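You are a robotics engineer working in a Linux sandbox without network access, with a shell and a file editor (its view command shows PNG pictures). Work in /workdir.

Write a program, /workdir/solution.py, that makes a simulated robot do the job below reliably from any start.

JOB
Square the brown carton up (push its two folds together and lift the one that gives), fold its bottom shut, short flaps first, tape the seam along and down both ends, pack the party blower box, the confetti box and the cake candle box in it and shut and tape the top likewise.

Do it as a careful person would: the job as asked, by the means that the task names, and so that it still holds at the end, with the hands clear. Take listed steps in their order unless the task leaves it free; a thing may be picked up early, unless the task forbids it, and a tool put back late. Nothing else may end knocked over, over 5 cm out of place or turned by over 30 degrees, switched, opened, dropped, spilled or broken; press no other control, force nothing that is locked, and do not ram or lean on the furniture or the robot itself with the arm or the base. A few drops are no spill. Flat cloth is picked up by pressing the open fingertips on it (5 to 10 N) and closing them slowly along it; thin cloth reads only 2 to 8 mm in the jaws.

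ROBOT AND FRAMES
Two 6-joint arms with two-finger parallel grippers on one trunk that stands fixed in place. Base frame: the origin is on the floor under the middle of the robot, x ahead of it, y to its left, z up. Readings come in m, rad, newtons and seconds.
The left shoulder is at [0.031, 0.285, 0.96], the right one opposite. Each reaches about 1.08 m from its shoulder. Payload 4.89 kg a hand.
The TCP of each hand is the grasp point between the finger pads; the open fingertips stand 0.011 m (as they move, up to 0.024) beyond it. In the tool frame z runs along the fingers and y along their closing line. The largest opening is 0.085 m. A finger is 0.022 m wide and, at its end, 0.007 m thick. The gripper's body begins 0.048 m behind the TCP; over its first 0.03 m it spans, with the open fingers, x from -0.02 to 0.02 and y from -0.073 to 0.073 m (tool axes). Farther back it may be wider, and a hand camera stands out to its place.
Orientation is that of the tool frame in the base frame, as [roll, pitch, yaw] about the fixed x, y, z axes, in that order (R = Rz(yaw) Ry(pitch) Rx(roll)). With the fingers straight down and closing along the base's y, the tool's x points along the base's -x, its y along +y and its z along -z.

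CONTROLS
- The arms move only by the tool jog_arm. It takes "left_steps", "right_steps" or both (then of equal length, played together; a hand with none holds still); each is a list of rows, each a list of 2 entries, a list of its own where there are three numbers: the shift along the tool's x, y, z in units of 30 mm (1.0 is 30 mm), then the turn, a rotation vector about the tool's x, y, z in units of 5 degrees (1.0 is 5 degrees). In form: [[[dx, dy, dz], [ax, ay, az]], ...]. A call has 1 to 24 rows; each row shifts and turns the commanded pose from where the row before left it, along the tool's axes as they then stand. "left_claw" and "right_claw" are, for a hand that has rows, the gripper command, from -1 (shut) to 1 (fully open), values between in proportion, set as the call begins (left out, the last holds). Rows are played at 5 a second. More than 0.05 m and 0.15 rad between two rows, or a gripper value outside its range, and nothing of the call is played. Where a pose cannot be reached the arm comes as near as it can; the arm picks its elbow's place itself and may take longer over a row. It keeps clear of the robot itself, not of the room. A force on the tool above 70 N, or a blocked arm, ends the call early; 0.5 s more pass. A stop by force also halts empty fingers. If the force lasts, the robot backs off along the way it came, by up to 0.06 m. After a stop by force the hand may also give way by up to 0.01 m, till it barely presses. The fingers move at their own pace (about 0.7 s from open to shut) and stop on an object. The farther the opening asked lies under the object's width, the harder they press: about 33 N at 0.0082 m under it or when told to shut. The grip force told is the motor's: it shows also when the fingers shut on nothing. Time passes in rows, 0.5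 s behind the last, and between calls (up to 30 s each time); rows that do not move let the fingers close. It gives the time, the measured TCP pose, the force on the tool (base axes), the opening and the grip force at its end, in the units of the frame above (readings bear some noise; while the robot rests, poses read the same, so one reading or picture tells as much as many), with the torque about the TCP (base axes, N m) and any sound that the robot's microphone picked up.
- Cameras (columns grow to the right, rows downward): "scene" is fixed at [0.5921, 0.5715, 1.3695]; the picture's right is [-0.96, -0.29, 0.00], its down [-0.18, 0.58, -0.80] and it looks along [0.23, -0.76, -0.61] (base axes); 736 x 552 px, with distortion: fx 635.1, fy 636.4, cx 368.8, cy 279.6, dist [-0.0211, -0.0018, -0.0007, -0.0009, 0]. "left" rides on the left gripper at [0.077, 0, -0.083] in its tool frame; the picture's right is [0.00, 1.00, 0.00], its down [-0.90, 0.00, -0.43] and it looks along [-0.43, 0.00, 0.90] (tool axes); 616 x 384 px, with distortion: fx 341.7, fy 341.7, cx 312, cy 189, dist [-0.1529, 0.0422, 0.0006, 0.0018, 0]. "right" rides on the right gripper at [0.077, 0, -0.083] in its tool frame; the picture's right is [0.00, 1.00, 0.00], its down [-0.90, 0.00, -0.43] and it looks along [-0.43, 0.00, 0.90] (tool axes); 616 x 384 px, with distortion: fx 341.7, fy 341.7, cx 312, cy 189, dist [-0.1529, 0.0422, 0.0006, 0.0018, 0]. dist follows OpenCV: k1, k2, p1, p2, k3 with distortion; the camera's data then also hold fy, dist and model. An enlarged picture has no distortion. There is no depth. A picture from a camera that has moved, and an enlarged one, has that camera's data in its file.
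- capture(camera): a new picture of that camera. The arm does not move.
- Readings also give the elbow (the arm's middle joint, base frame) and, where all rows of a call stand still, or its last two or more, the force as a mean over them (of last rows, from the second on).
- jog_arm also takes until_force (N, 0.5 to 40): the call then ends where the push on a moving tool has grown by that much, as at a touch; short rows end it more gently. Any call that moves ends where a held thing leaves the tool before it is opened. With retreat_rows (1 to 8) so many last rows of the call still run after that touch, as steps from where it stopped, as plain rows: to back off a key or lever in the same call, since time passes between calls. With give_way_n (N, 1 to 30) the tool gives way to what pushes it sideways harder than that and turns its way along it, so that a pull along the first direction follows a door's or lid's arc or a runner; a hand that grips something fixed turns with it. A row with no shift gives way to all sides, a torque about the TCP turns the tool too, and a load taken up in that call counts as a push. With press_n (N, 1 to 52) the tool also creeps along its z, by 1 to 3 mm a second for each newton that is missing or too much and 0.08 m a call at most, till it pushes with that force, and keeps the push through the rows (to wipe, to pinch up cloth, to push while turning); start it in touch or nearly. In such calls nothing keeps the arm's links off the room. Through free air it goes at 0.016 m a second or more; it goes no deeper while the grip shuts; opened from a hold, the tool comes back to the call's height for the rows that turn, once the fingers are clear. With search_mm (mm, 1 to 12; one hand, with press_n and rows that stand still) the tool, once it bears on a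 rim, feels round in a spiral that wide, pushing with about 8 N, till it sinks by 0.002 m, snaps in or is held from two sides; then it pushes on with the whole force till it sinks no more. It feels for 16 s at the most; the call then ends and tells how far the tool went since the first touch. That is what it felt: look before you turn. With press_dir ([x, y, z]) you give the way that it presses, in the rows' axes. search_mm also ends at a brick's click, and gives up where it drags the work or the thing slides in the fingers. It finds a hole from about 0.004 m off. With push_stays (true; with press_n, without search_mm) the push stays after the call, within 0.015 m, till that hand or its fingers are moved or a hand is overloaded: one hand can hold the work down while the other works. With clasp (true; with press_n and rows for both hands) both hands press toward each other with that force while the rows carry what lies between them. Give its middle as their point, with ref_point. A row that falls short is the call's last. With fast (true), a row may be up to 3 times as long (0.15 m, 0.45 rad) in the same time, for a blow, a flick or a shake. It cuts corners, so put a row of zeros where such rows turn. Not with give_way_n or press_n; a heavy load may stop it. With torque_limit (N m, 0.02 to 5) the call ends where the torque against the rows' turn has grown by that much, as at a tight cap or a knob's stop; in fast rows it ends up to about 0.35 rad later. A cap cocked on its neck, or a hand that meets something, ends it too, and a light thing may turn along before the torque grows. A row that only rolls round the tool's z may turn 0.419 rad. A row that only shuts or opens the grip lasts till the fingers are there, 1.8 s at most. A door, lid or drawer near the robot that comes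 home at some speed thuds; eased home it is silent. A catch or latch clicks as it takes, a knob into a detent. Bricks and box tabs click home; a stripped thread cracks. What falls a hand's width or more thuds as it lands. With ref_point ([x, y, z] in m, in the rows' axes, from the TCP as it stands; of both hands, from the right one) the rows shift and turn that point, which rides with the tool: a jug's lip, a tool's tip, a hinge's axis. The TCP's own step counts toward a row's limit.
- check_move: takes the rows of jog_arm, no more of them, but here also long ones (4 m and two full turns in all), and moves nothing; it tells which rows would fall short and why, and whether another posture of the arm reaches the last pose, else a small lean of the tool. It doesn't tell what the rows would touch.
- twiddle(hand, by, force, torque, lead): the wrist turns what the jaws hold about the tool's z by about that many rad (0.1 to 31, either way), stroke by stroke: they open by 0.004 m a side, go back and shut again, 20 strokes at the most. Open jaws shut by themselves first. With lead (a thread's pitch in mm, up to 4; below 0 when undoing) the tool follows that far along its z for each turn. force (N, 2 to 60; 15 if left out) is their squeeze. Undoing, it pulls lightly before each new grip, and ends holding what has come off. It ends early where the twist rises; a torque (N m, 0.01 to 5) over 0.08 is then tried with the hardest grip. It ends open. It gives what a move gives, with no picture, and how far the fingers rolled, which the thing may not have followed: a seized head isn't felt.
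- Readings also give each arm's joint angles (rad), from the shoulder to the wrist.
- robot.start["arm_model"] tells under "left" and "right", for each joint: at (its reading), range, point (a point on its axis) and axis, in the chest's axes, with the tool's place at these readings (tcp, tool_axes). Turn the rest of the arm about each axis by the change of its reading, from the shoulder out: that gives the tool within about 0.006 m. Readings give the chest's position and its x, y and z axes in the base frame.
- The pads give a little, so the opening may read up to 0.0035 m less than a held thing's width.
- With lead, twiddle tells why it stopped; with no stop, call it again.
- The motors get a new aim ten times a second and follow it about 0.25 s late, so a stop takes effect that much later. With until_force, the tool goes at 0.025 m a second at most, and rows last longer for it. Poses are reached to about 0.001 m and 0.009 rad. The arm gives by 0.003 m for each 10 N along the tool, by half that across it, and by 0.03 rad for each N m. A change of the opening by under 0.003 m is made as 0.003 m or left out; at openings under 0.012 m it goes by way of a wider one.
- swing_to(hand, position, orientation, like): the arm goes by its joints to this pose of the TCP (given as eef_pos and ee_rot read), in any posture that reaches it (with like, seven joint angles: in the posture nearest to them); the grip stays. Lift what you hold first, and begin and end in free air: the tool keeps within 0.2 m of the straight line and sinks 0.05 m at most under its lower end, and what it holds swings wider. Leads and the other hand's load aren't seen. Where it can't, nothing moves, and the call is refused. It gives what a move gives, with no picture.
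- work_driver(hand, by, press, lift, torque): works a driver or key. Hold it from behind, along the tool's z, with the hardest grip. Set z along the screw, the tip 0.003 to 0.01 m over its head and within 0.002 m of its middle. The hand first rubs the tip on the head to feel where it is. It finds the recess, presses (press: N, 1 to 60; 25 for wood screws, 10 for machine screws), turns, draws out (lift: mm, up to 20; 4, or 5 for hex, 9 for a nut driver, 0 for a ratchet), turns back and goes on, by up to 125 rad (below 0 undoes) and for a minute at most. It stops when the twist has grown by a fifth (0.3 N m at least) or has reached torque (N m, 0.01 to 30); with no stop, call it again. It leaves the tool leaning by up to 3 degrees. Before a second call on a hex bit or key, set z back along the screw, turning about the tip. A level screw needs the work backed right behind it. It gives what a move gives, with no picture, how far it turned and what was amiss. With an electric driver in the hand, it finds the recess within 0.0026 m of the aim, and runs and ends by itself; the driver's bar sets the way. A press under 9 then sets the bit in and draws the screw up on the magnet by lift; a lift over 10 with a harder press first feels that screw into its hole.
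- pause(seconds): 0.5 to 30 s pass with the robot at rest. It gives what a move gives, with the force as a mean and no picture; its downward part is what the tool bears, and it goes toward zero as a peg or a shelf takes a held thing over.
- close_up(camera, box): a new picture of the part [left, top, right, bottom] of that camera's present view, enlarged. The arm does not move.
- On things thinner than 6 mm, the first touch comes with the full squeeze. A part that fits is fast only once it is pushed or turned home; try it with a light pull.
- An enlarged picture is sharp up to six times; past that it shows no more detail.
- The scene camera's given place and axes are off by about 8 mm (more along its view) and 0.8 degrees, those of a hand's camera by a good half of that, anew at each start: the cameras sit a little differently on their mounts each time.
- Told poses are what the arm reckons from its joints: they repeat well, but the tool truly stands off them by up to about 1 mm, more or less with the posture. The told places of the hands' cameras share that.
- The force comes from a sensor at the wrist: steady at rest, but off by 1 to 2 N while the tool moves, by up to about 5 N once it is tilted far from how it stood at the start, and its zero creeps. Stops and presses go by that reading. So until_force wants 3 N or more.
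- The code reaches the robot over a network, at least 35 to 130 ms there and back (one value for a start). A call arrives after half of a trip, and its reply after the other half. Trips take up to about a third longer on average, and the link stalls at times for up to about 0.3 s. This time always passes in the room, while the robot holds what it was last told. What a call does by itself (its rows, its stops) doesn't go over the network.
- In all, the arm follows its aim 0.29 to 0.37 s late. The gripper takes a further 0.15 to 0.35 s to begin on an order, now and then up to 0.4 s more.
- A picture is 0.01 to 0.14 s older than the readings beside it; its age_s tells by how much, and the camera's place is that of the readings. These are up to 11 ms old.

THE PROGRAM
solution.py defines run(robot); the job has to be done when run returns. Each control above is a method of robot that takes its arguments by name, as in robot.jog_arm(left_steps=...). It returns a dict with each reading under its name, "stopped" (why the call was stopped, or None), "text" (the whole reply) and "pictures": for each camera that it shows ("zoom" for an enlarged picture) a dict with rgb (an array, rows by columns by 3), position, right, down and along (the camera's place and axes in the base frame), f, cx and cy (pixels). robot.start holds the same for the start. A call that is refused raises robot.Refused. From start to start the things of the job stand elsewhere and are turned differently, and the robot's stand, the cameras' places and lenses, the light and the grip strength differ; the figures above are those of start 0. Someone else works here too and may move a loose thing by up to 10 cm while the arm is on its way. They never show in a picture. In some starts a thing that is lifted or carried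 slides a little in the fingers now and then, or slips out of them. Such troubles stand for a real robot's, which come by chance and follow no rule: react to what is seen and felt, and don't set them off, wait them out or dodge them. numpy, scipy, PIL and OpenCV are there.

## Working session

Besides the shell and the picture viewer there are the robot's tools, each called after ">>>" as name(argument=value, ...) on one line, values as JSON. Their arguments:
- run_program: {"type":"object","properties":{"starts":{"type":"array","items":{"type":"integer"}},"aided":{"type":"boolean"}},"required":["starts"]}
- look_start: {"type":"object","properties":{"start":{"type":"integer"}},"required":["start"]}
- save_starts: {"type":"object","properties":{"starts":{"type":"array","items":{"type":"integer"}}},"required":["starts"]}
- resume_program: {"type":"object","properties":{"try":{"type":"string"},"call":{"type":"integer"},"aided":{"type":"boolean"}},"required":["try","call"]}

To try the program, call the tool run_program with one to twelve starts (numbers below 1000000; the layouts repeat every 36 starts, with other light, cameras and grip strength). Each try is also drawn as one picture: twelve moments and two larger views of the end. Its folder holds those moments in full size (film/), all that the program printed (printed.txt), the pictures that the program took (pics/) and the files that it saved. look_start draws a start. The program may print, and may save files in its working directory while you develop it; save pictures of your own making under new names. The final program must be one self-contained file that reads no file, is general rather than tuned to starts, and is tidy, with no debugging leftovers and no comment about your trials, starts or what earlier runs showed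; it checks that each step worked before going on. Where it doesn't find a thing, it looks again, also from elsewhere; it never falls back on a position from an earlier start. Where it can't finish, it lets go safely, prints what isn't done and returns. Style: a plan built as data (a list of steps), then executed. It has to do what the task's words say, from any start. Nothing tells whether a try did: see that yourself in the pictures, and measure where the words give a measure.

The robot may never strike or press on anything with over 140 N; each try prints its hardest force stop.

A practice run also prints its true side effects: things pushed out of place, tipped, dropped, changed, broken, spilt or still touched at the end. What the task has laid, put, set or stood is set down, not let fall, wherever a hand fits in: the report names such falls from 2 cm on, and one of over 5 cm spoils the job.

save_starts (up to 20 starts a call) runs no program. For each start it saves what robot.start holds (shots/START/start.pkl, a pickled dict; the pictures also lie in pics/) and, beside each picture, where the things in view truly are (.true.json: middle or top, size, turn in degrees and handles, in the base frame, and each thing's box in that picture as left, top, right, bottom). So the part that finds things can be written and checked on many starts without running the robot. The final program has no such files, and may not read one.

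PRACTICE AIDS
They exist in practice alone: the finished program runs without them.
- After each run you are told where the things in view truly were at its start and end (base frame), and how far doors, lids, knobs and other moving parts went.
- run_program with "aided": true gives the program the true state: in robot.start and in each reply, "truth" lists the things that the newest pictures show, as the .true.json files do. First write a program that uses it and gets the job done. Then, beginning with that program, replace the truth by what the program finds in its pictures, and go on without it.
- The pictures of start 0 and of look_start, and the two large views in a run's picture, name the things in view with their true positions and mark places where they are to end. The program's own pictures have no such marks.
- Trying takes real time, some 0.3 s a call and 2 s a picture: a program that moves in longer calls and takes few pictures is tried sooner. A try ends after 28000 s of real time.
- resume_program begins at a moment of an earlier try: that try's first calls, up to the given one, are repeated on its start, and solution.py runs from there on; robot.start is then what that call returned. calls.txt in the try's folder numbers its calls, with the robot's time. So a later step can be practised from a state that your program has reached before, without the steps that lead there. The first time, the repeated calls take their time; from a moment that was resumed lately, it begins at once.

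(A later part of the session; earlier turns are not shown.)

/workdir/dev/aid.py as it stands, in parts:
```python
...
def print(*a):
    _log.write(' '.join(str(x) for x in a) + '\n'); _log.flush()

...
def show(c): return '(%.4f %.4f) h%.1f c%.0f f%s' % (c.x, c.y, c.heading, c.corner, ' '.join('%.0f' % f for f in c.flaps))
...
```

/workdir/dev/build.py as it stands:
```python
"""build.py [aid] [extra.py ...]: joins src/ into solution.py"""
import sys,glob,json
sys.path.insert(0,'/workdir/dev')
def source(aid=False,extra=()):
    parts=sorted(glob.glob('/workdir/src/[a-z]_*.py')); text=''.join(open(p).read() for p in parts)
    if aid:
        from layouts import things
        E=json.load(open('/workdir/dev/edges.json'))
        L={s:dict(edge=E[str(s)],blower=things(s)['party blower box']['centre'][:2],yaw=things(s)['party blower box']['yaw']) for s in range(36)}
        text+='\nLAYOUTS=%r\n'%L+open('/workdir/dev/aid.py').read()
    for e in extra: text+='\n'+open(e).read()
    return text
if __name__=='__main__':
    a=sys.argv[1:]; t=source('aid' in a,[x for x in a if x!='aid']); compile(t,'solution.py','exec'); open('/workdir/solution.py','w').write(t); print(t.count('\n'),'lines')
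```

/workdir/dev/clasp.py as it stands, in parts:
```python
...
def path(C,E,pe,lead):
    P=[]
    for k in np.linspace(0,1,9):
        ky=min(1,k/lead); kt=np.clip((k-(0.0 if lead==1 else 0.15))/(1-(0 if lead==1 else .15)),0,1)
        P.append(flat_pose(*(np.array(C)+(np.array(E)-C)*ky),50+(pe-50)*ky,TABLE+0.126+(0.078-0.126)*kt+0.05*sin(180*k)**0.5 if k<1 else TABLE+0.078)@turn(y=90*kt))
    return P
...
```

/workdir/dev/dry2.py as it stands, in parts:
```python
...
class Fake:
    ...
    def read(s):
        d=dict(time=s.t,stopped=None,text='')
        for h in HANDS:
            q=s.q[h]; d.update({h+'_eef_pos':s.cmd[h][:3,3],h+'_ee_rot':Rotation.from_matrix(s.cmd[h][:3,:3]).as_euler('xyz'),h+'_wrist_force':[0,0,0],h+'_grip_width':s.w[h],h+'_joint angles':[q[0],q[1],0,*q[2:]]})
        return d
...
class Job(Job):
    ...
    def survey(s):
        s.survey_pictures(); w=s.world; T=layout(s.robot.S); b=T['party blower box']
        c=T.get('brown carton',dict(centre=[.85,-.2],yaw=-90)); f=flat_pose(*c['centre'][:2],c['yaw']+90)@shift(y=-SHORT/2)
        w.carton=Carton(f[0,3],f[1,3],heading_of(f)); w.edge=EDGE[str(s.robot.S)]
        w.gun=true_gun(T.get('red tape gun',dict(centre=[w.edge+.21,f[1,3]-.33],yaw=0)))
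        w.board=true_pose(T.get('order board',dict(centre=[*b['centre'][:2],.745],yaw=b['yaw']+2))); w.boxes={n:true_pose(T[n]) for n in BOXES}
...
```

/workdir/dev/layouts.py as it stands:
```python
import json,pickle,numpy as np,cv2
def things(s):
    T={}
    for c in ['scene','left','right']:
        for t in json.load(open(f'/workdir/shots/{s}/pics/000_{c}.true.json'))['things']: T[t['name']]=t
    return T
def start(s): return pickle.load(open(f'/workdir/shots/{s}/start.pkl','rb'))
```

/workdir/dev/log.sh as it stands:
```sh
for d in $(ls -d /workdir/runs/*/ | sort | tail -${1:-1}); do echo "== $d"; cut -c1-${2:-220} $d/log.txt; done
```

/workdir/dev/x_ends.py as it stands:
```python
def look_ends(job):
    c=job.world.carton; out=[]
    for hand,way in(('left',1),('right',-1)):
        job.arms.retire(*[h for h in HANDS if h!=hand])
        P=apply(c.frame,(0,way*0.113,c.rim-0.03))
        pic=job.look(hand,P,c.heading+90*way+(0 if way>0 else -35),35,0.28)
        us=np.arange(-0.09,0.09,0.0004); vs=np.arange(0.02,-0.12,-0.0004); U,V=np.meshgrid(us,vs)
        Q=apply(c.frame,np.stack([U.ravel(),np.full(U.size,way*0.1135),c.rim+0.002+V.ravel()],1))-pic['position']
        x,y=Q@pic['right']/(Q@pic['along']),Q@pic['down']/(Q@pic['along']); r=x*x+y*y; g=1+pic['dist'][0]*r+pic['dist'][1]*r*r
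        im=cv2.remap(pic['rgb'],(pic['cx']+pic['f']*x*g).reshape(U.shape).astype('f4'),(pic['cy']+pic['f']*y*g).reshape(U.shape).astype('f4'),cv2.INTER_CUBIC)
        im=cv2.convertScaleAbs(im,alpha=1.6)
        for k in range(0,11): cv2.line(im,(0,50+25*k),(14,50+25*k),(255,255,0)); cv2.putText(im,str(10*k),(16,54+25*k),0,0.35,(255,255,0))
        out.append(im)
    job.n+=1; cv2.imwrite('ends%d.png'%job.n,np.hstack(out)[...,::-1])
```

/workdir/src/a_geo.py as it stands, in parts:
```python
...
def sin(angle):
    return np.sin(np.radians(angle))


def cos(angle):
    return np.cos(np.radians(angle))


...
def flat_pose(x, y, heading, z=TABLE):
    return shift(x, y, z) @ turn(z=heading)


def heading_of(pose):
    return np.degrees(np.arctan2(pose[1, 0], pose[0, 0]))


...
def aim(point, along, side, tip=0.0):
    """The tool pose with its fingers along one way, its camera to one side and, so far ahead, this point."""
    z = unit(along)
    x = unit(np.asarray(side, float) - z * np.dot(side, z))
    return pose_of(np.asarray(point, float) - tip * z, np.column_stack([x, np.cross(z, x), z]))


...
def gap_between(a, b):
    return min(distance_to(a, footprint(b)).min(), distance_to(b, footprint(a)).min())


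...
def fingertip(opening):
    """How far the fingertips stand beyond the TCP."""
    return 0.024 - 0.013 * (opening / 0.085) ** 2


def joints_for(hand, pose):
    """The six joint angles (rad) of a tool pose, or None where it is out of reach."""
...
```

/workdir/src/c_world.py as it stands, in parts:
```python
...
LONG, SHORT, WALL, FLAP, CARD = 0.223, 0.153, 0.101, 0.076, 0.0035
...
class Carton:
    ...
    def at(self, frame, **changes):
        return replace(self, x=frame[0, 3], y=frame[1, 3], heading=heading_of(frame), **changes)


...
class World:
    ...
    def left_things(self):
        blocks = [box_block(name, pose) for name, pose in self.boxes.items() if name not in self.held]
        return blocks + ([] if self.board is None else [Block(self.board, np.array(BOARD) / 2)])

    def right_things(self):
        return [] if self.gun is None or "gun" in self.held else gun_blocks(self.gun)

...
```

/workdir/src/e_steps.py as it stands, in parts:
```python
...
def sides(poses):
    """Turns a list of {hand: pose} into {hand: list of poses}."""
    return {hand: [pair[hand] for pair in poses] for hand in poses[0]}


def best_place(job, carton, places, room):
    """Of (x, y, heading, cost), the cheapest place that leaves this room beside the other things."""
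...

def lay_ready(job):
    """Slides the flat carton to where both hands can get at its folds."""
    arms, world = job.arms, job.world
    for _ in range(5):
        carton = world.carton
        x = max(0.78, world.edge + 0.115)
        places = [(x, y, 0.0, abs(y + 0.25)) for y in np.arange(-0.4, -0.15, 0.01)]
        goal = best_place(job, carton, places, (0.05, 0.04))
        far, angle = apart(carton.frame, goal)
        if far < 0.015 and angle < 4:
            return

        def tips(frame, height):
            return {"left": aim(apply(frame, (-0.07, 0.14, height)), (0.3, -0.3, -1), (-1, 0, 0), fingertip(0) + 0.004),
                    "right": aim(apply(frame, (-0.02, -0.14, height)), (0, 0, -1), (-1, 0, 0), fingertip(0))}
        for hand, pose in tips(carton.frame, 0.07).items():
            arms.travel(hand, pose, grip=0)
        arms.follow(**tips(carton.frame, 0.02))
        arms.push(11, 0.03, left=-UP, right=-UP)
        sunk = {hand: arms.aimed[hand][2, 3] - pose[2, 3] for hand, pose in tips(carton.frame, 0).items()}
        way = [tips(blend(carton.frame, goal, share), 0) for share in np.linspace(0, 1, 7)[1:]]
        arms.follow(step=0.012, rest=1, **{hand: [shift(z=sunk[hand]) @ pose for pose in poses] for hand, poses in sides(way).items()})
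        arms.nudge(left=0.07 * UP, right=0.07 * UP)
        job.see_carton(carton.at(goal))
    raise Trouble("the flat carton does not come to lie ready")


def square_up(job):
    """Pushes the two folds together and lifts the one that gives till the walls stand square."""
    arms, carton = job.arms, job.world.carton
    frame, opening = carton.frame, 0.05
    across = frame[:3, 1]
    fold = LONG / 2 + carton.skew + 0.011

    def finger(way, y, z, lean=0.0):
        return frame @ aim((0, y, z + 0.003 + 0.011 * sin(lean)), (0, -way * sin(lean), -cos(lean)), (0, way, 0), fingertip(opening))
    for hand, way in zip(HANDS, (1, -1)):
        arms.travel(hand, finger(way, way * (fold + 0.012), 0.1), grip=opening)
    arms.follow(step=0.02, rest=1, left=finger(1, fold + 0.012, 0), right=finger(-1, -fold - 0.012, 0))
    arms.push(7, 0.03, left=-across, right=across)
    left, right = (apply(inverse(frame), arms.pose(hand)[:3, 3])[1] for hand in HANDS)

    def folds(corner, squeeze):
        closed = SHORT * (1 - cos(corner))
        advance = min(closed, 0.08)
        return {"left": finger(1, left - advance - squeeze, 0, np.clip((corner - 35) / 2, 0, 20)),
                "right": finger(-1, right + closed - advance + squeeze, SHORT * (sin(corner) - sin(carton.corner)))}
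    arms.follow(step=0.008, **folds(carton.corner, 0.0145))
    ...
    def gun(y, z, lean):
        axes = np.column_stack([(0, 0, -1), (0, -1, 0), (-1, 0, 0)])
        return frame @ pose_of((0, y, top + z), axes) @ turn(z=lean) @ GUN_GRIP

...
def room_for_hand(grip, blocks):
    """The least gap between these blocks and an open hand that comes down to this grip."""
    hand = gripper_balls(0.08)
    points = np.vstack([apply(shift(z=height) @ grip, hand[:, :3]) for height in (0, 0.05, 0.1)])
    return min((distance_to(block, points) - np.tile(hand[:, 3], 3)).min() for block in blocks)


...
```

```bash
cd /workdir; export OMP_NUM_THREADS=1 OPENBLAS_NUM_THREADS=1; cat > /tmp/t1.py <<'E'
import sys; sys.path.insert(0,'/workdir/dev')
from dry2 import *
import dry2
for S in range(36):
    r=Fake(S); r.S=S; j=Job(r); j.survey_pictures=lambda:0; j.survey(); w=j.world
    x = max(0.78, w.edge + 0.115)
    places = [(x, y, 0.0, abs(y + 0.25)) for y in np.arange(-0.4, -0.15, 0.01)]
    g=best_place(j,w.carton,places,(0.05,0.04)); b=w.carton.at(g).block
    T=things(S)
    print(S,'edge',w.edge,'flat',show(w.carton)[:24],'->',np.round(g[:2,3],2),'gaps',[round(min(gap_between(b,t) for t in th),3) for th in (w.left_things(),w.right_things())],'gun',np.round(w.gun[:2,3],2),round(heading_of(w.gun)),[k for k in ('brown carton','red tape gun','order board') if k not in T])
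E
python3 /tmp/t1.py
```

```text
0 edge 0.625 flat (0.7777 -0.2943) h-10.0  -> [ 0.78 -0.29] gaps [np.float64(0.049), np.float64(0.084)] gun [ 0.98 -0.67] 0 ['red tape gun']
1 edge 0.58 flat (0.7254 -0.1458) h-18.0  -> [ 0.78 -0.23] gaps [np.float64(0.115), np.float64(0.043)] gun [ 0.92 -0.59] -5 []
2 edge 0.625 flat (0.8144 -0.2461) h-11.0  -> [ 0.78 -0.25] gaps [np.float64(0.057), np.float64(0.076)] gun [ 0.98 -0.63] 0 ['red tape gun']
3 edge 0.58 flat (0.7492 -0.2789) h20.0 c -> [ 0.78 -0.27] gaps [np.float64(0.049), np.float64(0.088)] gun [ 0.93 -0.66] 0 ['red tape gun']
4 edge 0.58 flat (0.7133 -0.1682) h-5.0 c -> [ 0.78 -0.18] gaps [np.float64(0.041), np.float64(0.041)] gun [ 0.92 -0.52] 14 []
5 edge 0.675 flat (0.8107 -0.1699) h-7.0 c -> [ 0.79 -0.21] gaps [np.float64(0.063), np.float64(0.039)] gun [ 1.03 -0.55] 0 ['red tape gun']
6 edge 0.58 flat (0.7940 -0.2515) h0.0 c2 -> [ 0.78 -0.26] gaps [np.float64(0.054), np.float64(0.071)] gun [ 0.93 -0.63] 0 ['red tape gun']
7 edge 0.58 flat (0.7800 -0.3115) h0.0 c2 -> [ 0.78 -0.34] gaps [np.float64(0.057), np.float64(0.04)] gun [ 0.93 -0.68] 0 []
8 edge 0.675 flat (0.8500 -0.2765) h0.0 c2 -> [ 0.79 -0.3 ] gaps [np.float64(0.049), np.float64(0.056)] gun [ 1.03 -0.66] 0 ['brown carton', 'red tape gun']
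9 edge 0.58 flat (0.7800 -0.2615) h0.0 c2 -> [ 0.78 -0.29] gaps [np.float64(0.054), np.float64(0.04)] gun [ 0.93 -0.63] 0 []
10 edge 0.58 flat (0.7787 -0.2265) h2.0 c2 -> [ 0.78 -0.25] gaps [np.float64(0.062), np.float64(0.056)] gun [ 0.93 -0.61] 0 ['red tape gun', 'order board']
11 edge 0.58 flat (0.7281 -0.2698) h-12.0  -> [ 0.78 -0.3 ] gaps [np.float64(0.057), np.float64(0.047)] gun [ 0.91 -0.69] -18 []
12 edge 0.58 flat (0.8273 -0.2025) h1.0 c2 -> [ 0.78 -0.25] gaps [np.float64(0.067), np.float64(0.056)] gun [ 0.94 -0.67] -25 []
13 edge 0.58 flat (0.8210 -0.1344) h-3.0 c -> [ 0.78 -0.16] gaps [np.float64(0.088), np.float64(0.02)] gun [ 0.93 -0.48] 0 []
14 edge 0.58 flat (0.7344 -0.2678) h-8.0 c -> [ 0.78 -0.26] gaps [np.float64(0.049), np.float64(0.087)] gun [ 0.93 -0.65] 0 ['red tape gun']
15 edge 0.675 flat (0.8377 -0.2103) h-25.0  -> [ 0.79 -0.25] gaps [np.float64(0.162), np.float64(0.04)] gun [ 1.03 -0.59] 0 ['red tape gun']
16 edge 0.58 flat (0.8084 -0.2128) h-8.0 c -> [ 0.78 -0.24] gaps [np.float64(0.05), np.float64(0.036)] gun [ 0.92 -0.59] -4 []
17 edge 0.58 flat (0.7962 -0.1079) h-15.0  -> [ 0.78 -0.16] gaps [np.float64(0.084), np.float64(0.027)] gun [ 0.93 -0.49] 0 ['red tape gun', 'order board']
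18 edge 0.625 flat (0.8023 -0.2409) h7.0 c2 -> [ 0.78 -0.26] gaps [np.float64(0.057), np.float64(0.06)] gun [ 0.98 -0.62] 0 ['red tape gun']
19 edge 0.58 flat (0.7471 -0.1343) h-19.0  -> [ 0.78 -0.17] gaps [np.float64(0.101), np.float64(0.044)] gun [ 0.93 -0.51] 0 ['red tape gun']
20 edge 0.58 flat (0.7208 -0.2855) h-13.0  -> [ 0.78 -0.27] gaps [np.float64(0.057), np.float64(0.047)] gun [ 0.97 -0.61] 14 []
21 edge 0.58 flat (0.7316 -0.3022) h-17.0  -> [ 0.78 -0.26] gaps [np.float64(0.051), np.float64(0.122)] gun [ 0.93 -0.68] 0 ['red tape gun']
22 edge 0.625 flat (0.7956 -0.2701) h11.0 c -> [ 0.78 -0.28] gaps [np.float64(0.054), np.float64(0.07)] gun [ 0.98 -0.65] 0 ['red tape gun', 'order board']
23 edge 0.625 flat (0.8294 -0.2908) h-8.0 c -> [ 0.78 -0.29] gaps [np.float64(0.05), np.float64(0.035)] gun [ 1.   -0.62] 4 ['order board']
24 edge 0.58 flat (0.7907 -0.2713) h-25.0  -> [ 0.78 -0.25] gaps [np.float64(0.05), np.float64(0.101)] gun [ 0.93 -0.65] 0 ['red tape gun']
25 edge 0.58 flat (0.7111 -0.2798) h-12.0  -> [ 0.78 -0.29] gaps [np.float64(0.05), np.float64(0.069)] gun [ 0.93 -0.66] 0 ['red tape gun']
26 edge 0.58 flat (0.7528 -0.1979) h15.0 c -> [ 0.78 -0.23] gaps [np.float64(0.077), np.float64(0.047)] gun [ 0.93 -0.58] 0 ['red tape gun']
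27 edge 0.58 flat (0.7211 -0.2293) h-19.0  -> [ 0.78 -0.25] gaps [np.float64(0.097), np.float64(0.059)] gun [ 0.93 -0.61] 0 ['red tape gun', 'order board']
28 edge 0.58 flat (0.8276 -0.2578) h8.0 c2 -> [ 0.78 -0.22] gaps [np.float64(0.101), np.float64(0.044)] gun [ 0.94 -0.56] 7 []
29 edge 0.675 flat (0.8800 -0.3115) h0.0 c2 -> [ 0.79 -0.3 ] gaps [np.float64(0.052), np.float64(0.08)] gun [ 1.03 -0.68] 0 []
30 edge 0.625 flat (0.8608 -0.1975) h-13.0  -> [ 0.78 -0.19] gaps [np.float64(0.044), np.float64(0.042)] gun [ 1.   -0.51] 16 []
31 edge 0.58 flat (0.7800 -0.2615) h0.0 c2 -> [ 0.78 -0.3 ] gaps [np.float64(0.056), np.float64(0.041)] gun [ 0.93 -0.64] 0 ['red tape gun']
32 edge 0.58 flat (0.7786 -0.2791) h11.0 c -> [ 0.78 -0.3 ] gaps [np.float64(0.051), np.float64(0.059)] gun [ 0.93 -0.66] 0 ['red tape gun']
33 edge 0.625 flat (0.8533 -0.0929) h7.0 c2 -> [ 0.78 -0.16] gaps [np.float64(0.119), np.float64(0.045)] gun [ 0.98 -0.5 ] 2 []
34 edge 0.625 flat (0.7877 -0.1889) h-7.0 c -> [ 0.78 -0.18] gaps [np.float64(0.026), np.float64(0.028)] gun [ 0.94 -0.55] -18 []
35 edge 0.58 flat (0.7613 -0.3123) h4.0 c2 -> [ 0.78 -0.33] gaps [np.float64(0.037), np.float64(0.036)] gun [ 0.96 -0.66] 11 []
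```

```bash
cd /workdir; export OMP_NUM_THREADS=1 OPENBLAS_NUM_THREADS=1; python3 - <<'E'
p='src/e_steps.py'; t=open(p).read()
t=t.replace('''def lay_ready(job):
    """Slides the flat carton to where both hands can get at its folds."""
    arms, world = job.arms, job.world
    for _ in range(5):
        carton = world.carton
        x = max(0.78, world.edge + 0.115)
        places = [(x, y, 0.0, abs(y + 0.25)) for y in np.arange(-0.4, -0.15, 0.01)]
        goal = best_place(job, carton, places, (0.05, 0.04))
        far''','''def fold_pose(frame, way, y, z=0.0, lean=0.0):
    """The open fingers against the lying carton's left (way 1) or right (way -1) fold."""
    return frame @ aim((0, y, z + 0.003 + 0.011 * sin(lean)), (0, -way * sin(lean), -cos(lean)), (0, way, 0), fingertip(0.05))


def flat_place(job):
    """Where the flat carton leaves room for a hand at each fold, in reach of both."""
    world, fold, places = job.world, (LONG + SHORT) / 2 + 0.023, []
    for x, y, heading in product(np.arange(0.73, 0.84, 0.025), np.arange(-0.38, -0.09, 0.01), (0, -10, 10)):
        frame = flat_pose(x, y, heading)
        left = [joints_for("left", fold_pose(frame, 1, fold - advance, 0, lean)) for advance, lean in ((0.055, 0), (0.11, 20))]
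        if x > world.edge + 0.1 and all(angles is not None and angles[2] > 0.4 for angles in left):
            room = min(room_for_hand(fold_pose(frame, way, way * fold), world.left_things() + world.right_things()) for way in (1, -1))
            places.append((x, y, heading, abs(y + 0.25) + 2 * abs(x - 0.78) + 0.005 * abs(heading) + 20 * max(0.0, 0.02 - room)))
    return best_place(job, world.carton, places, (0.03, 0.03))


def lay_ready(job):
    """Slides the flat carton to where both hands can get at its folds."""
    arms, world = job.arms, job.world
    for _ in range(5):
        carton, goal = world.carton, flat_place(job)
        far''')
t=t.replace('''
    def finger(way, y, z, lean=0.0):
        return frame @ aim((0, y, z + 0.003 + 0.011 * sin(lean)), (0, -way * sin(lean), -cos(lean)), (0, way, 0), fingertip(opening))
    for hand''','''    for hand''')
t=t.replace('finger(way, way * (fold + 0.012), 0.1), grip=opening','fold_pose(frame, way, way * (fold + 0.012), 0.1), grip=0.05')
t=t.replace('left=finger(1, fold + 0.012, 0), right=finger(-1, -fold - 0.012, 0)','left=fold_pose(frame, 1, fold + 0.012), right=fold_pose(frame, -1, -fold - 0.012)')
t=t.replace('finger(1, left - advance','fold_pose(frame, 1, left - advance').replace('finger(-1, right + closed','fold_pose(frame, -1, right + closed')
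t=t.replace('''    frame, opening = carton.frame, 0.05
    across = frame[:3, 1]
''','''    frame, across = carton.frame, carton.frame[:3, 1]
''')
open(p,'w').write(t)
E
cat > /tmp/t1.py <<'E'
import sys; sys.path.insert(0,'/workdir/dev')
from dry2 import *
for S in (4,7,13,17,34,35,29):
    r=Fake(S); r.S=S; j=Job(r); j.survey_pictures=lambda:0; j.survey(); w=j.world
    t=time.time(); g=flat_place(j); b=w.carton.at(g).block
    print(S,'edge',w.edge,'flat',show(w.carton)[:24],'->',np.round(g[:2,3],2),heading_of(g),'gaps',[round(float(min(gap_between(b,t) for t in th)),3) for th in (w.left_things(),w.right_things())],round(time.time()-t,1))
E
python3 /tmp/t1.py; python3 dev/dry2.py | grep : | cut -c1-260
```

```text
4 edge 0.58 flat (0.7133 -0.1682) h-5.0 c -> [ 0.76 -0.19] 0.0 gaps [0.051, 0.036] 0.5
7 edge 0.58 flat (0.7800 -0.3115) h0.0 c2 -> [ 0.76 -0.32] 10.0 gaps [0.043, 0.058] 0.5
13 edge 0.58 flat (0.8210 -0.1344) h-3.0 c -> [ 0.78 -0.12] 0.0 gaps [0.048, 0.06] 0.5
17 edge 0.58 flat (0.7962 -0.1079) h-15.0  -> [ 0.78 -0.13] 0.0 gaps [0.054, 0.057] 0.5
34 edge 0.625 flat (0.7877 -0.1889) h-7.0 c -> [ 0.73 -0.18] 0.0 gaps [0.026, 0.028] 0.5
35 edge 0.58 flat (0.7613 -0.3123) h4.0 c2 -> [ 0.73 -0.33] 0.0 gaps [0.037, 0.046] 0.5
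29 edge 0.675 flat (0.8800 -0.3115) h0.0 c2 -> [ 0.78 -0.28] 0.0 gaps [0.035, 0.1] 0.3
 5 t=833 calls 294 pics 51 cpu 7 C(0.78 -0.20) stand it up, bottom on top: relb 0.333 | make it stay square: relb 0.333 | fold the bottom's short flaps: relb 0.333
 6 t=715 calls 246 pics 48 cpu 4 C(0.70 -0.20) pack the party blower box: relb 0.346
 7 t=718 calls 247 pics 48 cpu 4 C(0.70 -0.25) stand it up, bottom on top: rstand 0.026
 8 t=802 calls 280 pics 50 cpu 6 C(0.78 -0.23) stand it up, bottom on top: relb 0.333 | make it stay square: relb 0.333 | fold the bottom's short flaps: relb 0.333
12 t=763 calls 271 pics 50 cpu 7 C(0.70 -0.20) pack the party blower box: relb 0.330
15 t=846 calls 299 pics 52 cpu 7 C(0.78 -0.20) stand it up, bottom on top: relb 0.333 | make it stay square: relb 0.333 | fold the bottom's short flaps: relb 0.333
29 t=765 calls 261 pics 49 cpu 4 C(0.78 -0.20) stand it up, bottom on top: relb 0.333 | make it stay square: relb 0.333 | fold the bottom's short flaps: relb 0.333 | pack the confetti box: relb 0.277
33 t=815 calls 290 pics 51 cpu 11 C(0.72 -0.20) pack the cake candle box: lelb 0.344
35 t=721 calls 248 pics 48 cpu 5 C(0.70 -0.24) stand it up, bottom on top: rstand -0.002
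```

```bash
cd /workdir; export OMP_NUM_THREADS=1 OPENBLAS_NUM_THREADS=1; sed -i 's/np.arange(0.73, 0.84, 0.025), np.arange(-0.38/np.arange(0.755, 0.84, 0.025), np.arange(-0.38/' src/e_steps.py; python3 /tmp/t1.py;  python3 dev/dry2.py 4 7 13 17 34 35 | cut -c1-260; python3 dev/build.py aid dev/x_ends.py
```

```text
4 edge 0.58 flat (0.7133 -0.1682) h-5.0 c -> [ 0.76 -0.19] 0.0 gaps [0.051, 0.036] 0.4
7 edge 0.58 flat (0.7800 -0.3115) h0.0 c2 -> [ 0.76 -0.32] 10.0 gaps [0.043, 0.058] 0.4
13 edge 0.58 flat (0.8210 -0.1344) h-3.0 c -> [ 0.78 -0.12] 0.0 gaps [0.048, 0.06] 0.4
17 edge 0.58 flat (0.7962 -0.1079) h-15.0  -> [ 0.78 -0.13] 0.0 gaps [0.054, 0.057] 0.4
34 edge 0.625 flat (0.7877 -0.1889) h-7.0 c -> [ 0.8  -0.18] 0.0 gaps [0.026, 0.028] 0.4
35 edge 0.58 flat (0.7613 -0.3123) h4.0 c2 -> [ 0.76 -0.34] 10.0 gaps [0.049, 0.05] 0.4
29 edge 0.675 flat (0.8800 -0.3115) h0.0 c2 -> [ 0.78 -0.28] 0.0 gaps [0.035, 0.1] 0.3
 4 t=758 calls 271 pics 50 cpu 6 C(0.70 -0.20) 
 7 t=718 calls 247 pics 48 cpu 4 C(0.70 -0.25) stand it up, bottom on top: rstand 0.026
13 t=781 calls 277 pics 50 cpu 8 C(0.70 -0.20) 
17 t=804 calls 287 pics 51 cpu 12 C(0.70 -0.20) 
34 t=750 calls 270 pics 50 cpu 6 C(0.72 -0.20) square the carton up: rgun 0.000
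35 t=720 calls 248 pics 48 cpu 4 C(0.70 -0.24) stand it up, bottom on top: rstand 0.028
1171 lines
```

>>> run_program(starts=[9,4,7,34,29,15], aided=true)

```text
start 9: the program ran to its end; ended at 175 s after 80 calls; force stops 0; side effects: none; picture: runs/044_start9/film.png
truly, at the start (base frame, m): brown carton middle [0.78, -0.185, 0.742], turned -90.0 degrees; party blower box middle [0.714, 0.096, 0.768], turned -5.0 degrees; brown carton inside top [0.735, -0.185, 0.818], turned -90.0 degrees; confetti box middle [0.719, 0.191, 0.767], turned -1.0 degrees; cake candle box middle [0.709, 0.001, 0.763], turned -5.0 degrees; brown carton back bottom flap middle [0.691, -0.335, 0.751], turned to 0.0 degrees (shut 90.0, open 0.0); brown carton back wall middle [0.78, -0.335, 0.751], turned to 178.0 degrees (shut 90.0, open 0.0); order board middle [0.714, 0.096, 0.745], turned -3.0 degrees; red tape gun middle [0.791, -0.58, 0.769], turned 0.0 degrees; brown carton back top flap middle [0.869, -0.335, 0.751], turned to 0.0 degrees (shut 90.0, open 0.0); brown carton front bottom flap middle [0.691, -0.185, 0.742], turned to 0.0 degrees (shut 90.0, open 0.0); brown carton left bottom flap middle [0.695, -0.15, 0.748], turned to 0.0 degrees (shut 90.0, open 0.0); brown carton left wall middle [0.78, -0.15, 0.748], turned to 2.0 degrees (shut 90.0, open 0.0); brown carton front top flap middle [0.869, -0.185, 0.742], turned to 0.0 degrees (shut 90.0, open 0.0); brown carton left top flap middle [0.865, -0.15, 0.748], turned to 0.0 degrees (shut 90.0, open 0.0)
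truly, at the end (base frame, m): brown carton middle [0.647, -0.277, 0.866], turned -40.0 degrees; party blower box middle [0.714, 0.096, 0.768], turned -5.0 degrees; brown carton inside top [0.697, -0.218, 0.911], turned -40.0 degrees; confetti box middle [0.719, 0.191, 0.767], turned -1.0 degrees; cake candle box middle [0.709, 0.001, 0.763], turned -5.0 degrees; brown carton back bottom flap middle [0.755, -0.166, 0.955], turned to -0.8 degrees (shut 90.0, open 0.0); brown carton left bottom flap middle [0.615, -0.15, 0.951], turned to 0.4 degrees (shut 90.0, open 0.0); brown carton right bottom flap middle [0.787, -0.293, 0.951], turned to -0.0 degrees (shut 90.0, open 0.0); brown carton front bottom flap middle [0.648, -0.276, 0.955], turned to 0.2 degrees (shut 90.0, open 0.0); brown carton back wall middle [0.754, -0.166, 0.866], turned to 94.5 degrees (shut 90.0, open 0.0); brown carton left wall middle [0.615, -0.15, 0.866], turned to 85.5 degrees (shut 90.0, open 0.0); brown carton right wall middle [0.787, -0.293, 0.866], turned to 85.5 degrees (shut 90.0, open 0.0); brown carton back top flap middle [0.754, -0.166, 0.778], turned to 0.0 degrees (shut 90.0, open 0.0); brown carton left top flap middle [0.615, -0.149, 0.782], turned to -0.9 degrees (shut 90.0, open 0.0); brown carton right top flap middle [0.786, -0.293, 0.782], turned to 0.7 degrees (shut 90.0, open 0.0); brown carton front top flap middle [0.648, -0.276, 0.778], turned to 0.7 degrees (shut 90.0, open 0.0)
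truly, parts that move: brown carton back bottom flap turns from 90 (shut) to 0 (open) degrees: 0 at the start, -9.5 to 1.2 on the way, -0.8 at the end; brown carton back wall turns from 90 (shut) to 0 (open) degrees: 178 at the start, 45 to 178 on the way, 94.5 at the end; brown carton back top flap turns from 90 (shut) to 0 (open) degrees: 0 at the start, 0 to 0 on the way, 0 at the end; brown carton front bottom flap turns from 90 (shut) to 0 (open) degrees: 0 at the start, 0 to 0.2 on the way, 0.2 at the end; brown carton left bottom flap turns from 90 (shut) to 0 (open) degrees: 0 at the start, 0 to 0.4 on the way, 0.4 at the end; brown carton left wall turns from 90 (shut) to 0 (open) degrees: 2 at the start, 2 to 135 on the way, 85.5 at the end; brown carton front top flap turns from 90 (shut) to 0 (open) degrees: 0 at the start, 0 to 2.1 on the way, 0.7 at the end; brown carton left top flap turns from 90 (shut) to 0 (open) degrees: 0 at the start, -0.9 to 0 on the way, -0.9 at the end

start 4: the program ran to its end; ended at 165 s after 78 calls; force stops 0; side effects: none; picture: runs/044_start4/film.png
truly, at the start (base frame, m): brown carton middle [0.72, -0.092, 0.742], turned -95.0 degrees; party blower box middle [0.798, 0.199, 0.768], turned -10.0 degrees; brown carton inside top [0.675, -0.088, 0.818], turned -95.0 degrees; confetti box middle [0.811, 0.293, 0.767], turned -6.0 degrees; cake candle box middle [0.784, 0.104, 0.763], turned -10.0 degrees; brown carton back bottom flap middle [0.619, -0.234, 0.751], turned to 0.0 degrees (shut 90.0, open 0.0); brown carton right bottom flap middle [0.62, -0.269, 0.744], turned to -0.0 degrees (shut 90.0, open 0.0); brown carton back wall middle [0.708, -0.241, 0.751], turned to 178.0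 degrees (shut 90.0, open 0.0); brown carton right wall middle [0.705, -0.276, 0.744], turned to 2.0 degrees (shut 90.0, open 0.0); order board middle [0.798, 0.199, 0.745], turned -8.0 degrees; brown carton right top flap middle [0.789, -0.283, 0.744], turned to -0.0 degrees (shut 90.0, open 0.0); brown carton back top flap middle [0.796, -0.248, 0.751], turned to 0.0 degrees (shut 90.0, open 0.0); brown carton front bottom flap middle [0.631, -0.084, 0.742], turned to 0.0 degrees (shut 90.0, open 0.0); brown carton left bottom flap middle [0.638, -0.05, 0.748], turned to 0.0 degrees (shut 90.0, open 0.0); brown carton left wall middle [0.723, -0.057, 0.748], turned to 2.0 degrees (shut 90.0, open 0.0); red tape gun middle [0.77, -0.507, 0.769], turned 14.0 degrees
truly, at the end (base frame, m): brown carton middle [0.655, -0.273, 0.866], turned -40.0 degrees; party blower box middle [0.798, 0.199, 0.768], turned -10.0 degrees; brown carton inside top [0.704, -0.214, 0.911], turned -40.0 degrees; confetti box middle [0.811, 0.293, 0.767], turned -6.0 degrees; cake candle box middle [0.784, 0.104, 0.763], turned -10.0 degrees; brown carton back bottom flap middle [0.755, -0.156, 0.955], turned to -0.5 degrees (shut 90.0, open 0.0); brown carton left bottom flap middle [0.619, -0.143, 0.951], turned to 0.4 degrees (shut 90.0, open 0.0); brown carton right bottom flap middle [0.791, -0.286, 0.951], turned to -0.0 degrees (shut 90.0, open 0.0); brown carton front bottom flap middle [0.655, -0.273, 0.955], turned to 0.1 degrees (shut 90.0, open 0.0); brown carton back wall middle [0.755, -0.156, 0.866], turned to 91.0 degrees (shut 90.0, open 0.0); brown carton left wall middle [0.619, -0.143, 0.866], turned to 89.0 degrees (shut 90.0, open 0.0); brown carton right wall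 middle [0.791, -0.286, 0.866], turned to 89.0 degrees (shut 90.0, open 0.0); brown carton back top flap middle [0.755, -0.156, 0.778], turned to 0.0 degrees (shut 90.0, open 0.0); brown carton left top flap middle [0.618, -0.142, 0.782], turned to -0.9 degrees (shut 90.0, open 0.0); brown carton right top flap middle [0.79, -0.286, 0.782], turned to 0.8 degrees (shut 90.0, open 0.0); brown carton front top flap middle [0.655, -0.273, 0.778], turned to 0.1 degrees (shut 90.0, open 0.0)
truly, parts that move: brown carton back bottom flap turns from 90 (shut) to 0 (open) degrees: 0 at the start, -9.8 to 1.1 on the way, -0.5 at the end; brown carton right bottom flap turns from 90 (shut) to 0 (open) degrees: -0 at the start, -0 to -0 on the way, -0 at the end; brown carton back wall turns from 90 (shut) to 0 (open) degrees: 178 at the start, 45 to 178 on the way, 91 at the end; brown carton right wall turns from 90 (shut) to 0 (open) degrees: 2 at the start, 2 to 135 on the way, 89 at the end; brown carton right top flap turns from 90 (shut) to 0 (open) degrees: -0 at the start, -0 to 0.8 on the way, 0.8 at the end; brown carton back top flap turns from 90 (shut) to 0 (open) degrees: 0 at the start, 0 to 0 on the way, 0 at the end; brown carton front bottom flap turns from 90 (shut) to 0 (open) degrees: 0 at the start, 0 to 0.1 on the way, 0.1 at the end; brown carton left bottom flap turns from 90 (shut) to 0 (open) degrees: 0 at the start, 0 to 0.4 on the way, 0.4 at the end

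start 7: the program crashed; ended at 277 s after 120 calls; force stops 0; side effects: party carton back bottom is still touched; party carton front bottom is still touched; picture: runs/044_start7/film.png
truly, at the start (base frame, m): brown carton middle [0.78, -0.235, 0.742], turned -90.0 degrees; party blower box middle [0.721, 0.067, 0.768], turned -157.0 degrees; brown carton inside top [0.735, -0.235, 0.818], turned -90.0 degrees; confetti box middle [0.76, -0.02, 0.767], turned -154.0 degrees; cake candle box middle [0.682, 0.154, 0.763], turned -157.0 degrees; brown carton back bottom flap middle [0.691, -0.385, 0.751], turned to 0.0 degrees (shut 90.0, open 0.0); brown carton right bottom flap middle [0.695, -0.42, 0.744], turned to -0.0 degrees (shut 90.0, open 0.0); order board middle [0.721, 0.067, 0.745], turned -156.0 degrees; brown carton back wall middle [0.78, -0.385, 0.751], turned to 178.0 degrees (shut 90.0, open 0.0); brown carton right wall middle [0.78, -0.42, 0.744], turned to 2.0 degrees (shut 90.0, open 0.0); brown carton front bottom flap middle [0.691, -0.235, 0.742], turned to 0.0 degrees (shut 90.0, open 0.0); brown carton left bottom flap middle [0.695, -0.2, 0.748], turned to 0.0 degrees (shut 90.0, open 0.0); red tape gun middle [0.791, -0.63, 0.769], turned 0.0 degrees; brown carton right top flap middle [0.865, -0.42, 0.744], turned to -0.0 degrees (shut 90.0, open 0.0); brown carton back top flap middle [0.869, -0.385, 0.751], turned to 0.0 degrees (shut 90.0, open 0.0); brown carton left wall middle [0.78, -0.2, 0.748], turned to 2.0 degrees (shut 90.0, open 0.0)
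truly, at the end (base frame, m): brown carton middle [0.636, -0.33, 0.866], turned -41.0 degrees; party blower box middle [0.721, 0.067, 0.768], turned -157.0 degrees; brown carton inside top [0.686, -0.272, 0.911], turned -41.0 degrees; confetti box middle [0.76, -0.02, 0.767], turned -154.0 degrees; cake candle box middle [0.682, 0.154, 0.763], turned -157.0 degrees; brown carton left bottom flap middle [0.631, -0.225, 0.913], turned to 90.2 degrees (shut 90.0, open 0.0); brown carton left wall middle [0.602, -0.199, 0.866], turned to 89.0 degrees (shut 90.0, open 0.0); brown carton front bottom flap middle [0.661, -0.301, 0.917], turned to 90.3 degrees (shut 90.0, open 0.0); brown carton back bottom flap middle [0.713, -0.244, 0.917], turned to 90.3 degrees (shut 90.0, open 0.0); brown carton back wall middle [0.738, -0.215, 0.866], turned to 91.0 degrees (shut 90.0, open 0.0); brown carton right bottom flap middle [0.743, -0.32, 0.911], turned to 93.0 degrees (shut 90.0, open 0.0); brown carton left top flap middle [0.602, -0.199, 0.781], turned to -1.0 degrees (shut 90.0, open 0.0); brown carton front top flap middle [0.636, -0.329, 0.778], turned to 1.2 degrees (shut 90.0, open 0.0); brown carton right wall middle [0.772, -0.345, 0.866], turned to 89.0 degrees (shut 90.0, open 0.0); brown carton right top flap middle [0.771, -0.345, 0.782], turned to 0.8 degrees (shut 90.0, open 0.0); red tape gun middle [0.791, -0.63, 0.769], turned 0.0 degrees
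truly, parts that move: brown carton back bottom flap turns from 90 (shut) to 0 (open) degrees: 0 at the start, -9.5 to 90.3 on the way, 90.3 at the end; brown carton right bottom flap turns from 90 (shut) to 0 (open) degrees: -0 at the start, -0 to 172 on the way, 93 at the end; brown carton back wall turns from 90 (shut) to 0 (open) degrees: 178 at the start, 45 to 178 on the way, 91 at the end; brown carton right wall turns from 90 (shut) to 0 (open) degrees: 2 at the start, 2 to 135 on the way, 89 at the end; brown carton front bottom flap turns from 90 (shut) to 0 (open) degrees: 0 at the start, -1.5 to 90.3 on the way, 90.3 at the end; brown carton left bottom flap turns from 90 (shut) to 0 (open) degrees: 0 at the start, 0 to 159.1 on the way, 90.2 at the end; brown carton right top flap turns from 90 (shut) to 0 (open) degrees: -0 at the start, -0 to 0.8 on the way, 0.8 at the end; brown carton back top flap turns from 90 (shut) to 0 (open) degrees: 0 at the start, 0 to 2.4 on the way, 1 at the end
Traceback (most recent call last):
  File "solution.py", line 1051, in run
    step.act(job)
    ~~~~~~~~^^^^^
  File "solution.py", line 830, in tape_seam
    take_gun(job)
    ~~~~~~~~^^^^^
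  File "solution.py", line 776, in take_gun
    job.see_gun()
    ~~~~~~~~~~~^^
  File "solution.py", line 1147, in see_gun
    s.world.gun = true_gun(s.T['red tape gun']); s.keep('gun', pics)
                           ~~~^^^^^^^^^^^^^^^^
KeyError: 'red tape gun'

start 34: the program ran to its end; ended at 180 s after 80 calls; force stops 0; side effects: none; picture: runs/044_start34/film.png
truly, at the start (base frame, m): brown carton middle [0.797, -0.113, 0.742], turned -97.0 degrees; party blower box middle [0.784, 0.196, 0.768], turned -25.0 degrees; brown carton inside top [0.753, -0.107, 0.818], turned -97.0 degrees; confetti box middle [0.821, 0.283, 0.767], turned -21.0 degrees; cake candle box middle [0.746, 0.109, 0.763], turned -25.0 degrees; brown carton back bottom flap middle [0.69, -0.25, 0.751], turned to 0.0 degrees (shut 90.0, open 0.0); brown carton right bottom flap middle [0.689, -0.285, 0.744], turned to -0.0 degrees (shut 90.0, open 0.0); brown carton back wall middle [0.778, -0.261, 0.751], turned to 178.0 degrees (shut 90.0, open 0.0); brown carton right wall middle [0.774, -0.296, 0.744], turned to 2.0 degrees (shut 90.0, open 0.0); order board middle [0.784, 0.196, 0.745], turned -23.0 degrees; brown carton right top flap middle [0.858, -0.307, 0.744], turned to -0.0 degrees (shut 90.0, open 0.0); brown carton back top flap middle [0.866, -0.273, 0.751], turned to 0.0 degrees (shut 90.0, open 0.0); brown carton front bottom flap middle [0.709, -0.101, 0.742], turned to 0.0 degrees (shut 90.0, open 0.0); red tape gun middle [0.82, -0.462, 0.769], turned -18.0 degrees; brown carton left bottom flap middle [0.718, -0.067, 0.748], turned to 0.0 degrees (shut 90.0, open 0.0); brown carton left wall middle [0.802, -0.078, 0.748], turned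 to 2.0 degrees (shut 90.0, open 0.0)
truly, at the end (base frame, m): brown carton middle [0.68, -0.274, 0.866], turned -40.0 degrees; party blower box middle [0.784, 0.196, 0.768], turned -25.0 degrees; brown carton inside top [0.729, -0.215, 0.911], turned -40.0 degrees; confetti box middle [0.821, 0.283, 0.767], turned -21.0 degrees; cake candle box middle [0.746, 0.109, 0.763], turned -25.0 degrees; brown carton back bottom flap middle [0.781, -0.158, 0.955], turned to -0.6 degrees (shut 90.0, open 0.0); brown carton left bottom flap middle [0.645, -0.144, 0.951], turned to 0.4 degrees (shut 90.0, open 0.0); brown carton right bottom flap middle [0.816, -0.288, 0.951], turned to -0.0 degrees (shut 90.0, open 0.0); brown carton front bottom flap middle [0.68, -0.274, 0.955], turned to 0.0 degrees (shut 90.0, open 0.0); brown carton back wall middle [0.781, -0.158, 0.866], turned to 91.2 degrees (shut 90.0, open 0.0); brown carton left wall middle [0.645, -0.144, 0.866], turned to 88.8 degrees (shut 90.0, open 0.0); brown carton right wall middle [0.816, -0.288, 0.866], turned to 88.8 degrees (shut 90.0, open 0.0); brown carton left top flap middle [0.644, -0.144, 0.782], turned to -0.8 degrees (shut 90.0, open 0.0); brown carton back top flap middle [0.781, -0.158, 0.778], turned to 0.0 degrees (shut 90.0, open 0.0); brown carton right top flap middle [0.815, -0.288, 0.782], turned to 1.0 degrees (shut 90.0, open 0.0); brown carton front top flap middle [0.68, -0.274, 0.778], turned to 0.3 degrees (shut 90.0, open 0.0)
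truly, parts that move: brown carton back bottom flap turns from 90 (shut) to 0 (open) degrees: 0 at the start, -10.5 to 1.4 on the way, -0.6 at the end; brown carton right bottom flap turns from 90 (shut) to 0 (open) degrees: -0 at the start, -0 to -0 on the way, -0 at the end; brown carton back wall turns from 90 (shut) to 0 (open) degrees: 178 at the start, 45 to 178 on the way, 91.2 at the end; brown carton right wall turns from 90 (shut) to 0 (open) degrees: 2 at the start, 2 to 135 on the way, 88.8 at the end; brown carton right top flap turns from 90 (shut) to 0 (open) degrees: -0 at the start, -0 to 1 on the way, 1 at the end; brown carton back top flap turns from 90 (shut) to 0 (open) degrees: 0 at the start, 0 to 0 on the way, 0 at the end; brown carton front bottom flap turns from 90 (shut) to 0 (open) degrees: 0 at the start, 0 to 0 on the way, 0 at the end; brown carton left bottom flap turns from 90 (shut) to 0 (open) degrees: 0 at the start, 0 to 0.4 on the way, 0.4 at the end

start 29: the program ran to its end; ended at 181 s after 82 calls; force stops 0; side effects: none; picture: runs/044_start29/film.png
truly, at the start (base frame, m): brown carton middle [0.88, -0.235, 0.742], turned -90.0 degrees; party blower box middle [0.877, 0.044, 0.768], turned -110.0 degrees; brown carton inside top [0.835, -0.235, 0.818], turned -90.0 degrees; confetti box middle [0.967, 0.014, 0.767], turned -106.0 degrees; cake candle box middle [0.787, 0.073, 0.763], turned -110.0 degrees; brown carton back bottom flap middle [0.791, -0.385, 0.751], turned to 0.0 degrees (shut 90.0, open 0.0); brown carton back wall middle [0.88, -0.385, 0.751], turned to 178.0 degrees (shut 90.0, open 0.0); brown carton front bottom flap middle [0.791, -0.235, 0.742], turned to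 0.0 degrees (shut 90.0, open 0.0); brown carton left bottom flap middle [0.795, -0.2, 0.748], turned to 0.0 degrees (shut 90.0, open 0.0); brown carton left wall middle [0.88, -0.2, 0.748], turned to 2.0 degrees (shut 90.0, open 0.0); order board middle [0.877, 0.044, 0.745], turned -108.0 degrees; brown carton back top flap middle [0.969, -0.385, 0.751], turned to 0.0 degrees (shut 90.0, open 0.0); red tape gun middle [0.89, -0.63, 0.769], turned 0.0 degrees
truly, at the end (base frame, m): brown carton middle [0.723, -0.267, 0.866], turned -40.0 degrees; party blower box middle [0.877, 0.044, 0.768], turned -110.0 degrees; brown carton inside top [0.773, -0.209, 0.911], turned -40.0 degrees; confetti box middle [0.967, 0.014, 0.767], turned -106.0 degrees; cake candle box middle [0.787, 0.073, 0.763], turned -110.0 degrees; brown carton left bottom flap middle [0.69, -0.139, 0.951], turned to 0.4 degrees (shut 90.0, open 0.0); brown carton back bottom flap middle [0.828, -0.155, 0.955], turned to -0.4 degrees (shut 90.0, open 0.0); brown carton left wall middle [0.69, -0.139, 0.866], turned to 86.9 degrees (shut 90.0, open 0.0); brown carton right bottom flap middle [0.861, -0.283, 0.951], turned to -0.0 degrees (shut 90.0, open 0.0); brown carton front bottom flap middle [0.724, -0.267, 0.955], turned to 0.0 degrees (shut 90.0, open 0.0); brown carton back wall middle [0.828, -0.155, 0.866], turned to 93.1 degrees (shut 90.0, open 0.0); brown carton left top flap middle [0.69, -0.139, 0.782], turned to -1.0 degrees (shut 90.0, open 0.0); brown carton right wall middle [0.862, -0.283, 0.866], turned to 86.9 degrees (shut 90.0, open 0.0); brown carton front top flap middle [0.724, -0.267, 0.778], turned to 0.6 degrees (shut 90.0, open 0.0); brown carton back top flap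 middle [0.828, -0.155, 0.778], turned to 0.0 degrees (shut 90.0, open 0.0); brown carton right top flap middle [0.861, -0.283, 0.782], turned to 0.8 degrees (shut 90.0, open 0.0)
truly, parts that move: brown carton back bottom flap turns from 90 (shut) to 0 (open) degrees: 0 at the start, -9.3 to 1.3 on the way, -0.4 at the end; brown carton back wall turns from 90 (shut) to 0 (open) degrees: 178 at the start, 45 to 178 on the way, 93.1 at the end; brown carton front bottom flap turns from 90 (shut) to 0 (open) degrees: 0 at the start, 0 to 0 on the way, 0 at the end; brown carton left bottom flap turns from 90 (shut) to 0 (open) degrees: 0 at the start, 0 to 0.4 on the way, 0.4 at the end; brown carton left wall turns from 90 (shut) to 0 (open) degrees: 2 at the start, 2 to 135 on the way, 86.9 at the end; brown carton back top flap turns from 90 (shut) to 0 (open) degrees: 0 at the start, 0 to 0 on the way, 0 at the end; brown carton left top flap turns from 90 (shut) to 0 (open) degrees: 0 at the start, -1 to 0 on the way, -1 at the end; brown carton right bottom flap turns from 90 (shut) to 0 (open) degrees: -0 at the start, -0 to -0 on the way, -0 at the end

start 15: the program ran to its end; ended at 178 s after 82 calls; force stops 0; side effects: none; picture: runs/044_start15/film.png
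truly, at the start (base frame, m): brown carton middle [0.87, -0.141, 0.742], turned -115.0 degrees; party blower box middle [0.896, 0.188, 0.768], turned -97.0 degrees; brown carton inside top [0.829, -0.122, 0.818], turned -115.0 degrees; confetti box middle [0.99, 0.178, 0.767], turned -93.0 degrees; cake candle box middle [0.801, 0.197, 0.763], turned -97.0 degrees; brown carton right bottom flap middle [0.714, -0.272, 0.744], turned to -0.0 degrees (shut 90.0, open 0.0); brown carton back bottom flap middle [0.725, -0.238, 0.751], turned to 0.0 degrees (shut 90.0, open 0.0); brown carton back wall middle [0.806, -0.276, 0.751], turned to 178.0 degrees (shut 90.0, open 0.0); brown carton back top flap middle [0.886, -0.314, 0.751], turned to 0.0 degrees (shut 90.0, open 0.0); brown carton front bottom flap middle [0.789, -0.103, 0.742], turned to 0.0 degrees (shut 90.0, open 0.0); brown carton left bottom flap middle [0.808, -0.073, 0.748], turned to 0.0 degrees (shut 90.0, open 0.0); order board middle [0.896, 0.188, 0.745], turned -95.0 degrees; brown carton left wall middle [0.885, -0.109, 0.748], turned to 2.0 degrees (shut 90.0, open 0.0)
truly, at the end (base frame, m): brown carton middle [0.731, -0.275, 0.866], turned -40.0 degrees; party blower box middle [0.896, 0.188, 0.768], turned -97.0 degrees; brown carton inside top [0.78, -0.216, 0.911], turned -40.0 degrees; confetti box middle [0.99, 0.178, 0.767], turned -93.0 degrees; cake candle box middle [0.801, 0.197, 0.763], turned -97.0 degrees; brown carton left bottom flap middle [0.695, -0.145, 0.951], turned to 0.4 degrees (shut 90.0, open 0.0); brown carton back bottom flap middle [0.831, -0.158, 0.955], turned to -0.7 degrees (shut 90.0, open 0.0); brown carton left wall middle [0.695, -0.145, 0.866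], turned to 88.9 degrees (shut 90.0, open 0.0); brown carton right bottom flap middle [0.867, -0.288, 0.951], turned to -0.0 degrees (shut 90.0, open 0.0); brown carton front bottom flap middle [0.731, -0.275, 0.955], turned to 0.0 degrees (shut 90.0, open 0.0); brown carton back wall middle [0.831, -0.158, 0.866], turned to 91.1 degrees (shut 90.0, open 0.0); brown carton left top flap middle [0.694, -0.145, 0.782], turned to -1.0 degrees (shut 90.0, open 0.0); brown carton right wall middle [0.867, -0.288, 0.866], turned to 88.9 degrees (shut 90.0, open 0.0); brown carton front top flap middle [0.731, -0.274, 0.778], turned to 0.8 degrees (shut 90.0, open 0.0); brown carton back top flap middle [0.831, -0.158, 0.778], turned to 0.0 degrees (shut 90.0, open 0.0); brown carton right top flap middle [0.866, -0.288, 0.782], turned to 0.8 degrees (shut 90.0, open 0.0)
truly, parts that move: brown carton right bottom flap turns from 90 (shut) to 0 (open) degrees: -0 at the start, -0 to -0 on the way, -0 at the end; brown carton back bottom flap turns from 90 (shut) to 0 (open) degrees: 0 at the start, -9.4 to 1.2 on the way, -0.7 at the end; brown carton back wall turns from 90 (shut) to 0 (open) degrees: 178 at the start, 45.1 to 178 on the way, 91.1 at the end; brown carton back top flap turns from 90 (shut) to 0 (open) degrees: 0 at the start, 0 to 0 on the way, 0 at the end; brown carton front bottom flap turns from 90 (shut) to 0 (open) degrees: 0 at the start, 0 to 0 on the way, 0 at the end; brown carton left bottom flap turns from 90 (shut) to 0 (open) degrees: 0 at the start, 0 to 0.4 on the way, 0.4 at the end; brown carton left wall turns from 90 (shut) to 0 (open) degrees: 2 at the start, 2 to 134.9 on the way, 88.9 at the end; brown carton left top flap turns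 from 90 (shut) to 0 (open) degrees: 0 at the start, -1 to 0 on the way, -1 at the end
```

```bash
cd /workdir; dev/log.sh 6 200 | tail -150
```

```text
bash: dev/log.sh: Permission denied
```

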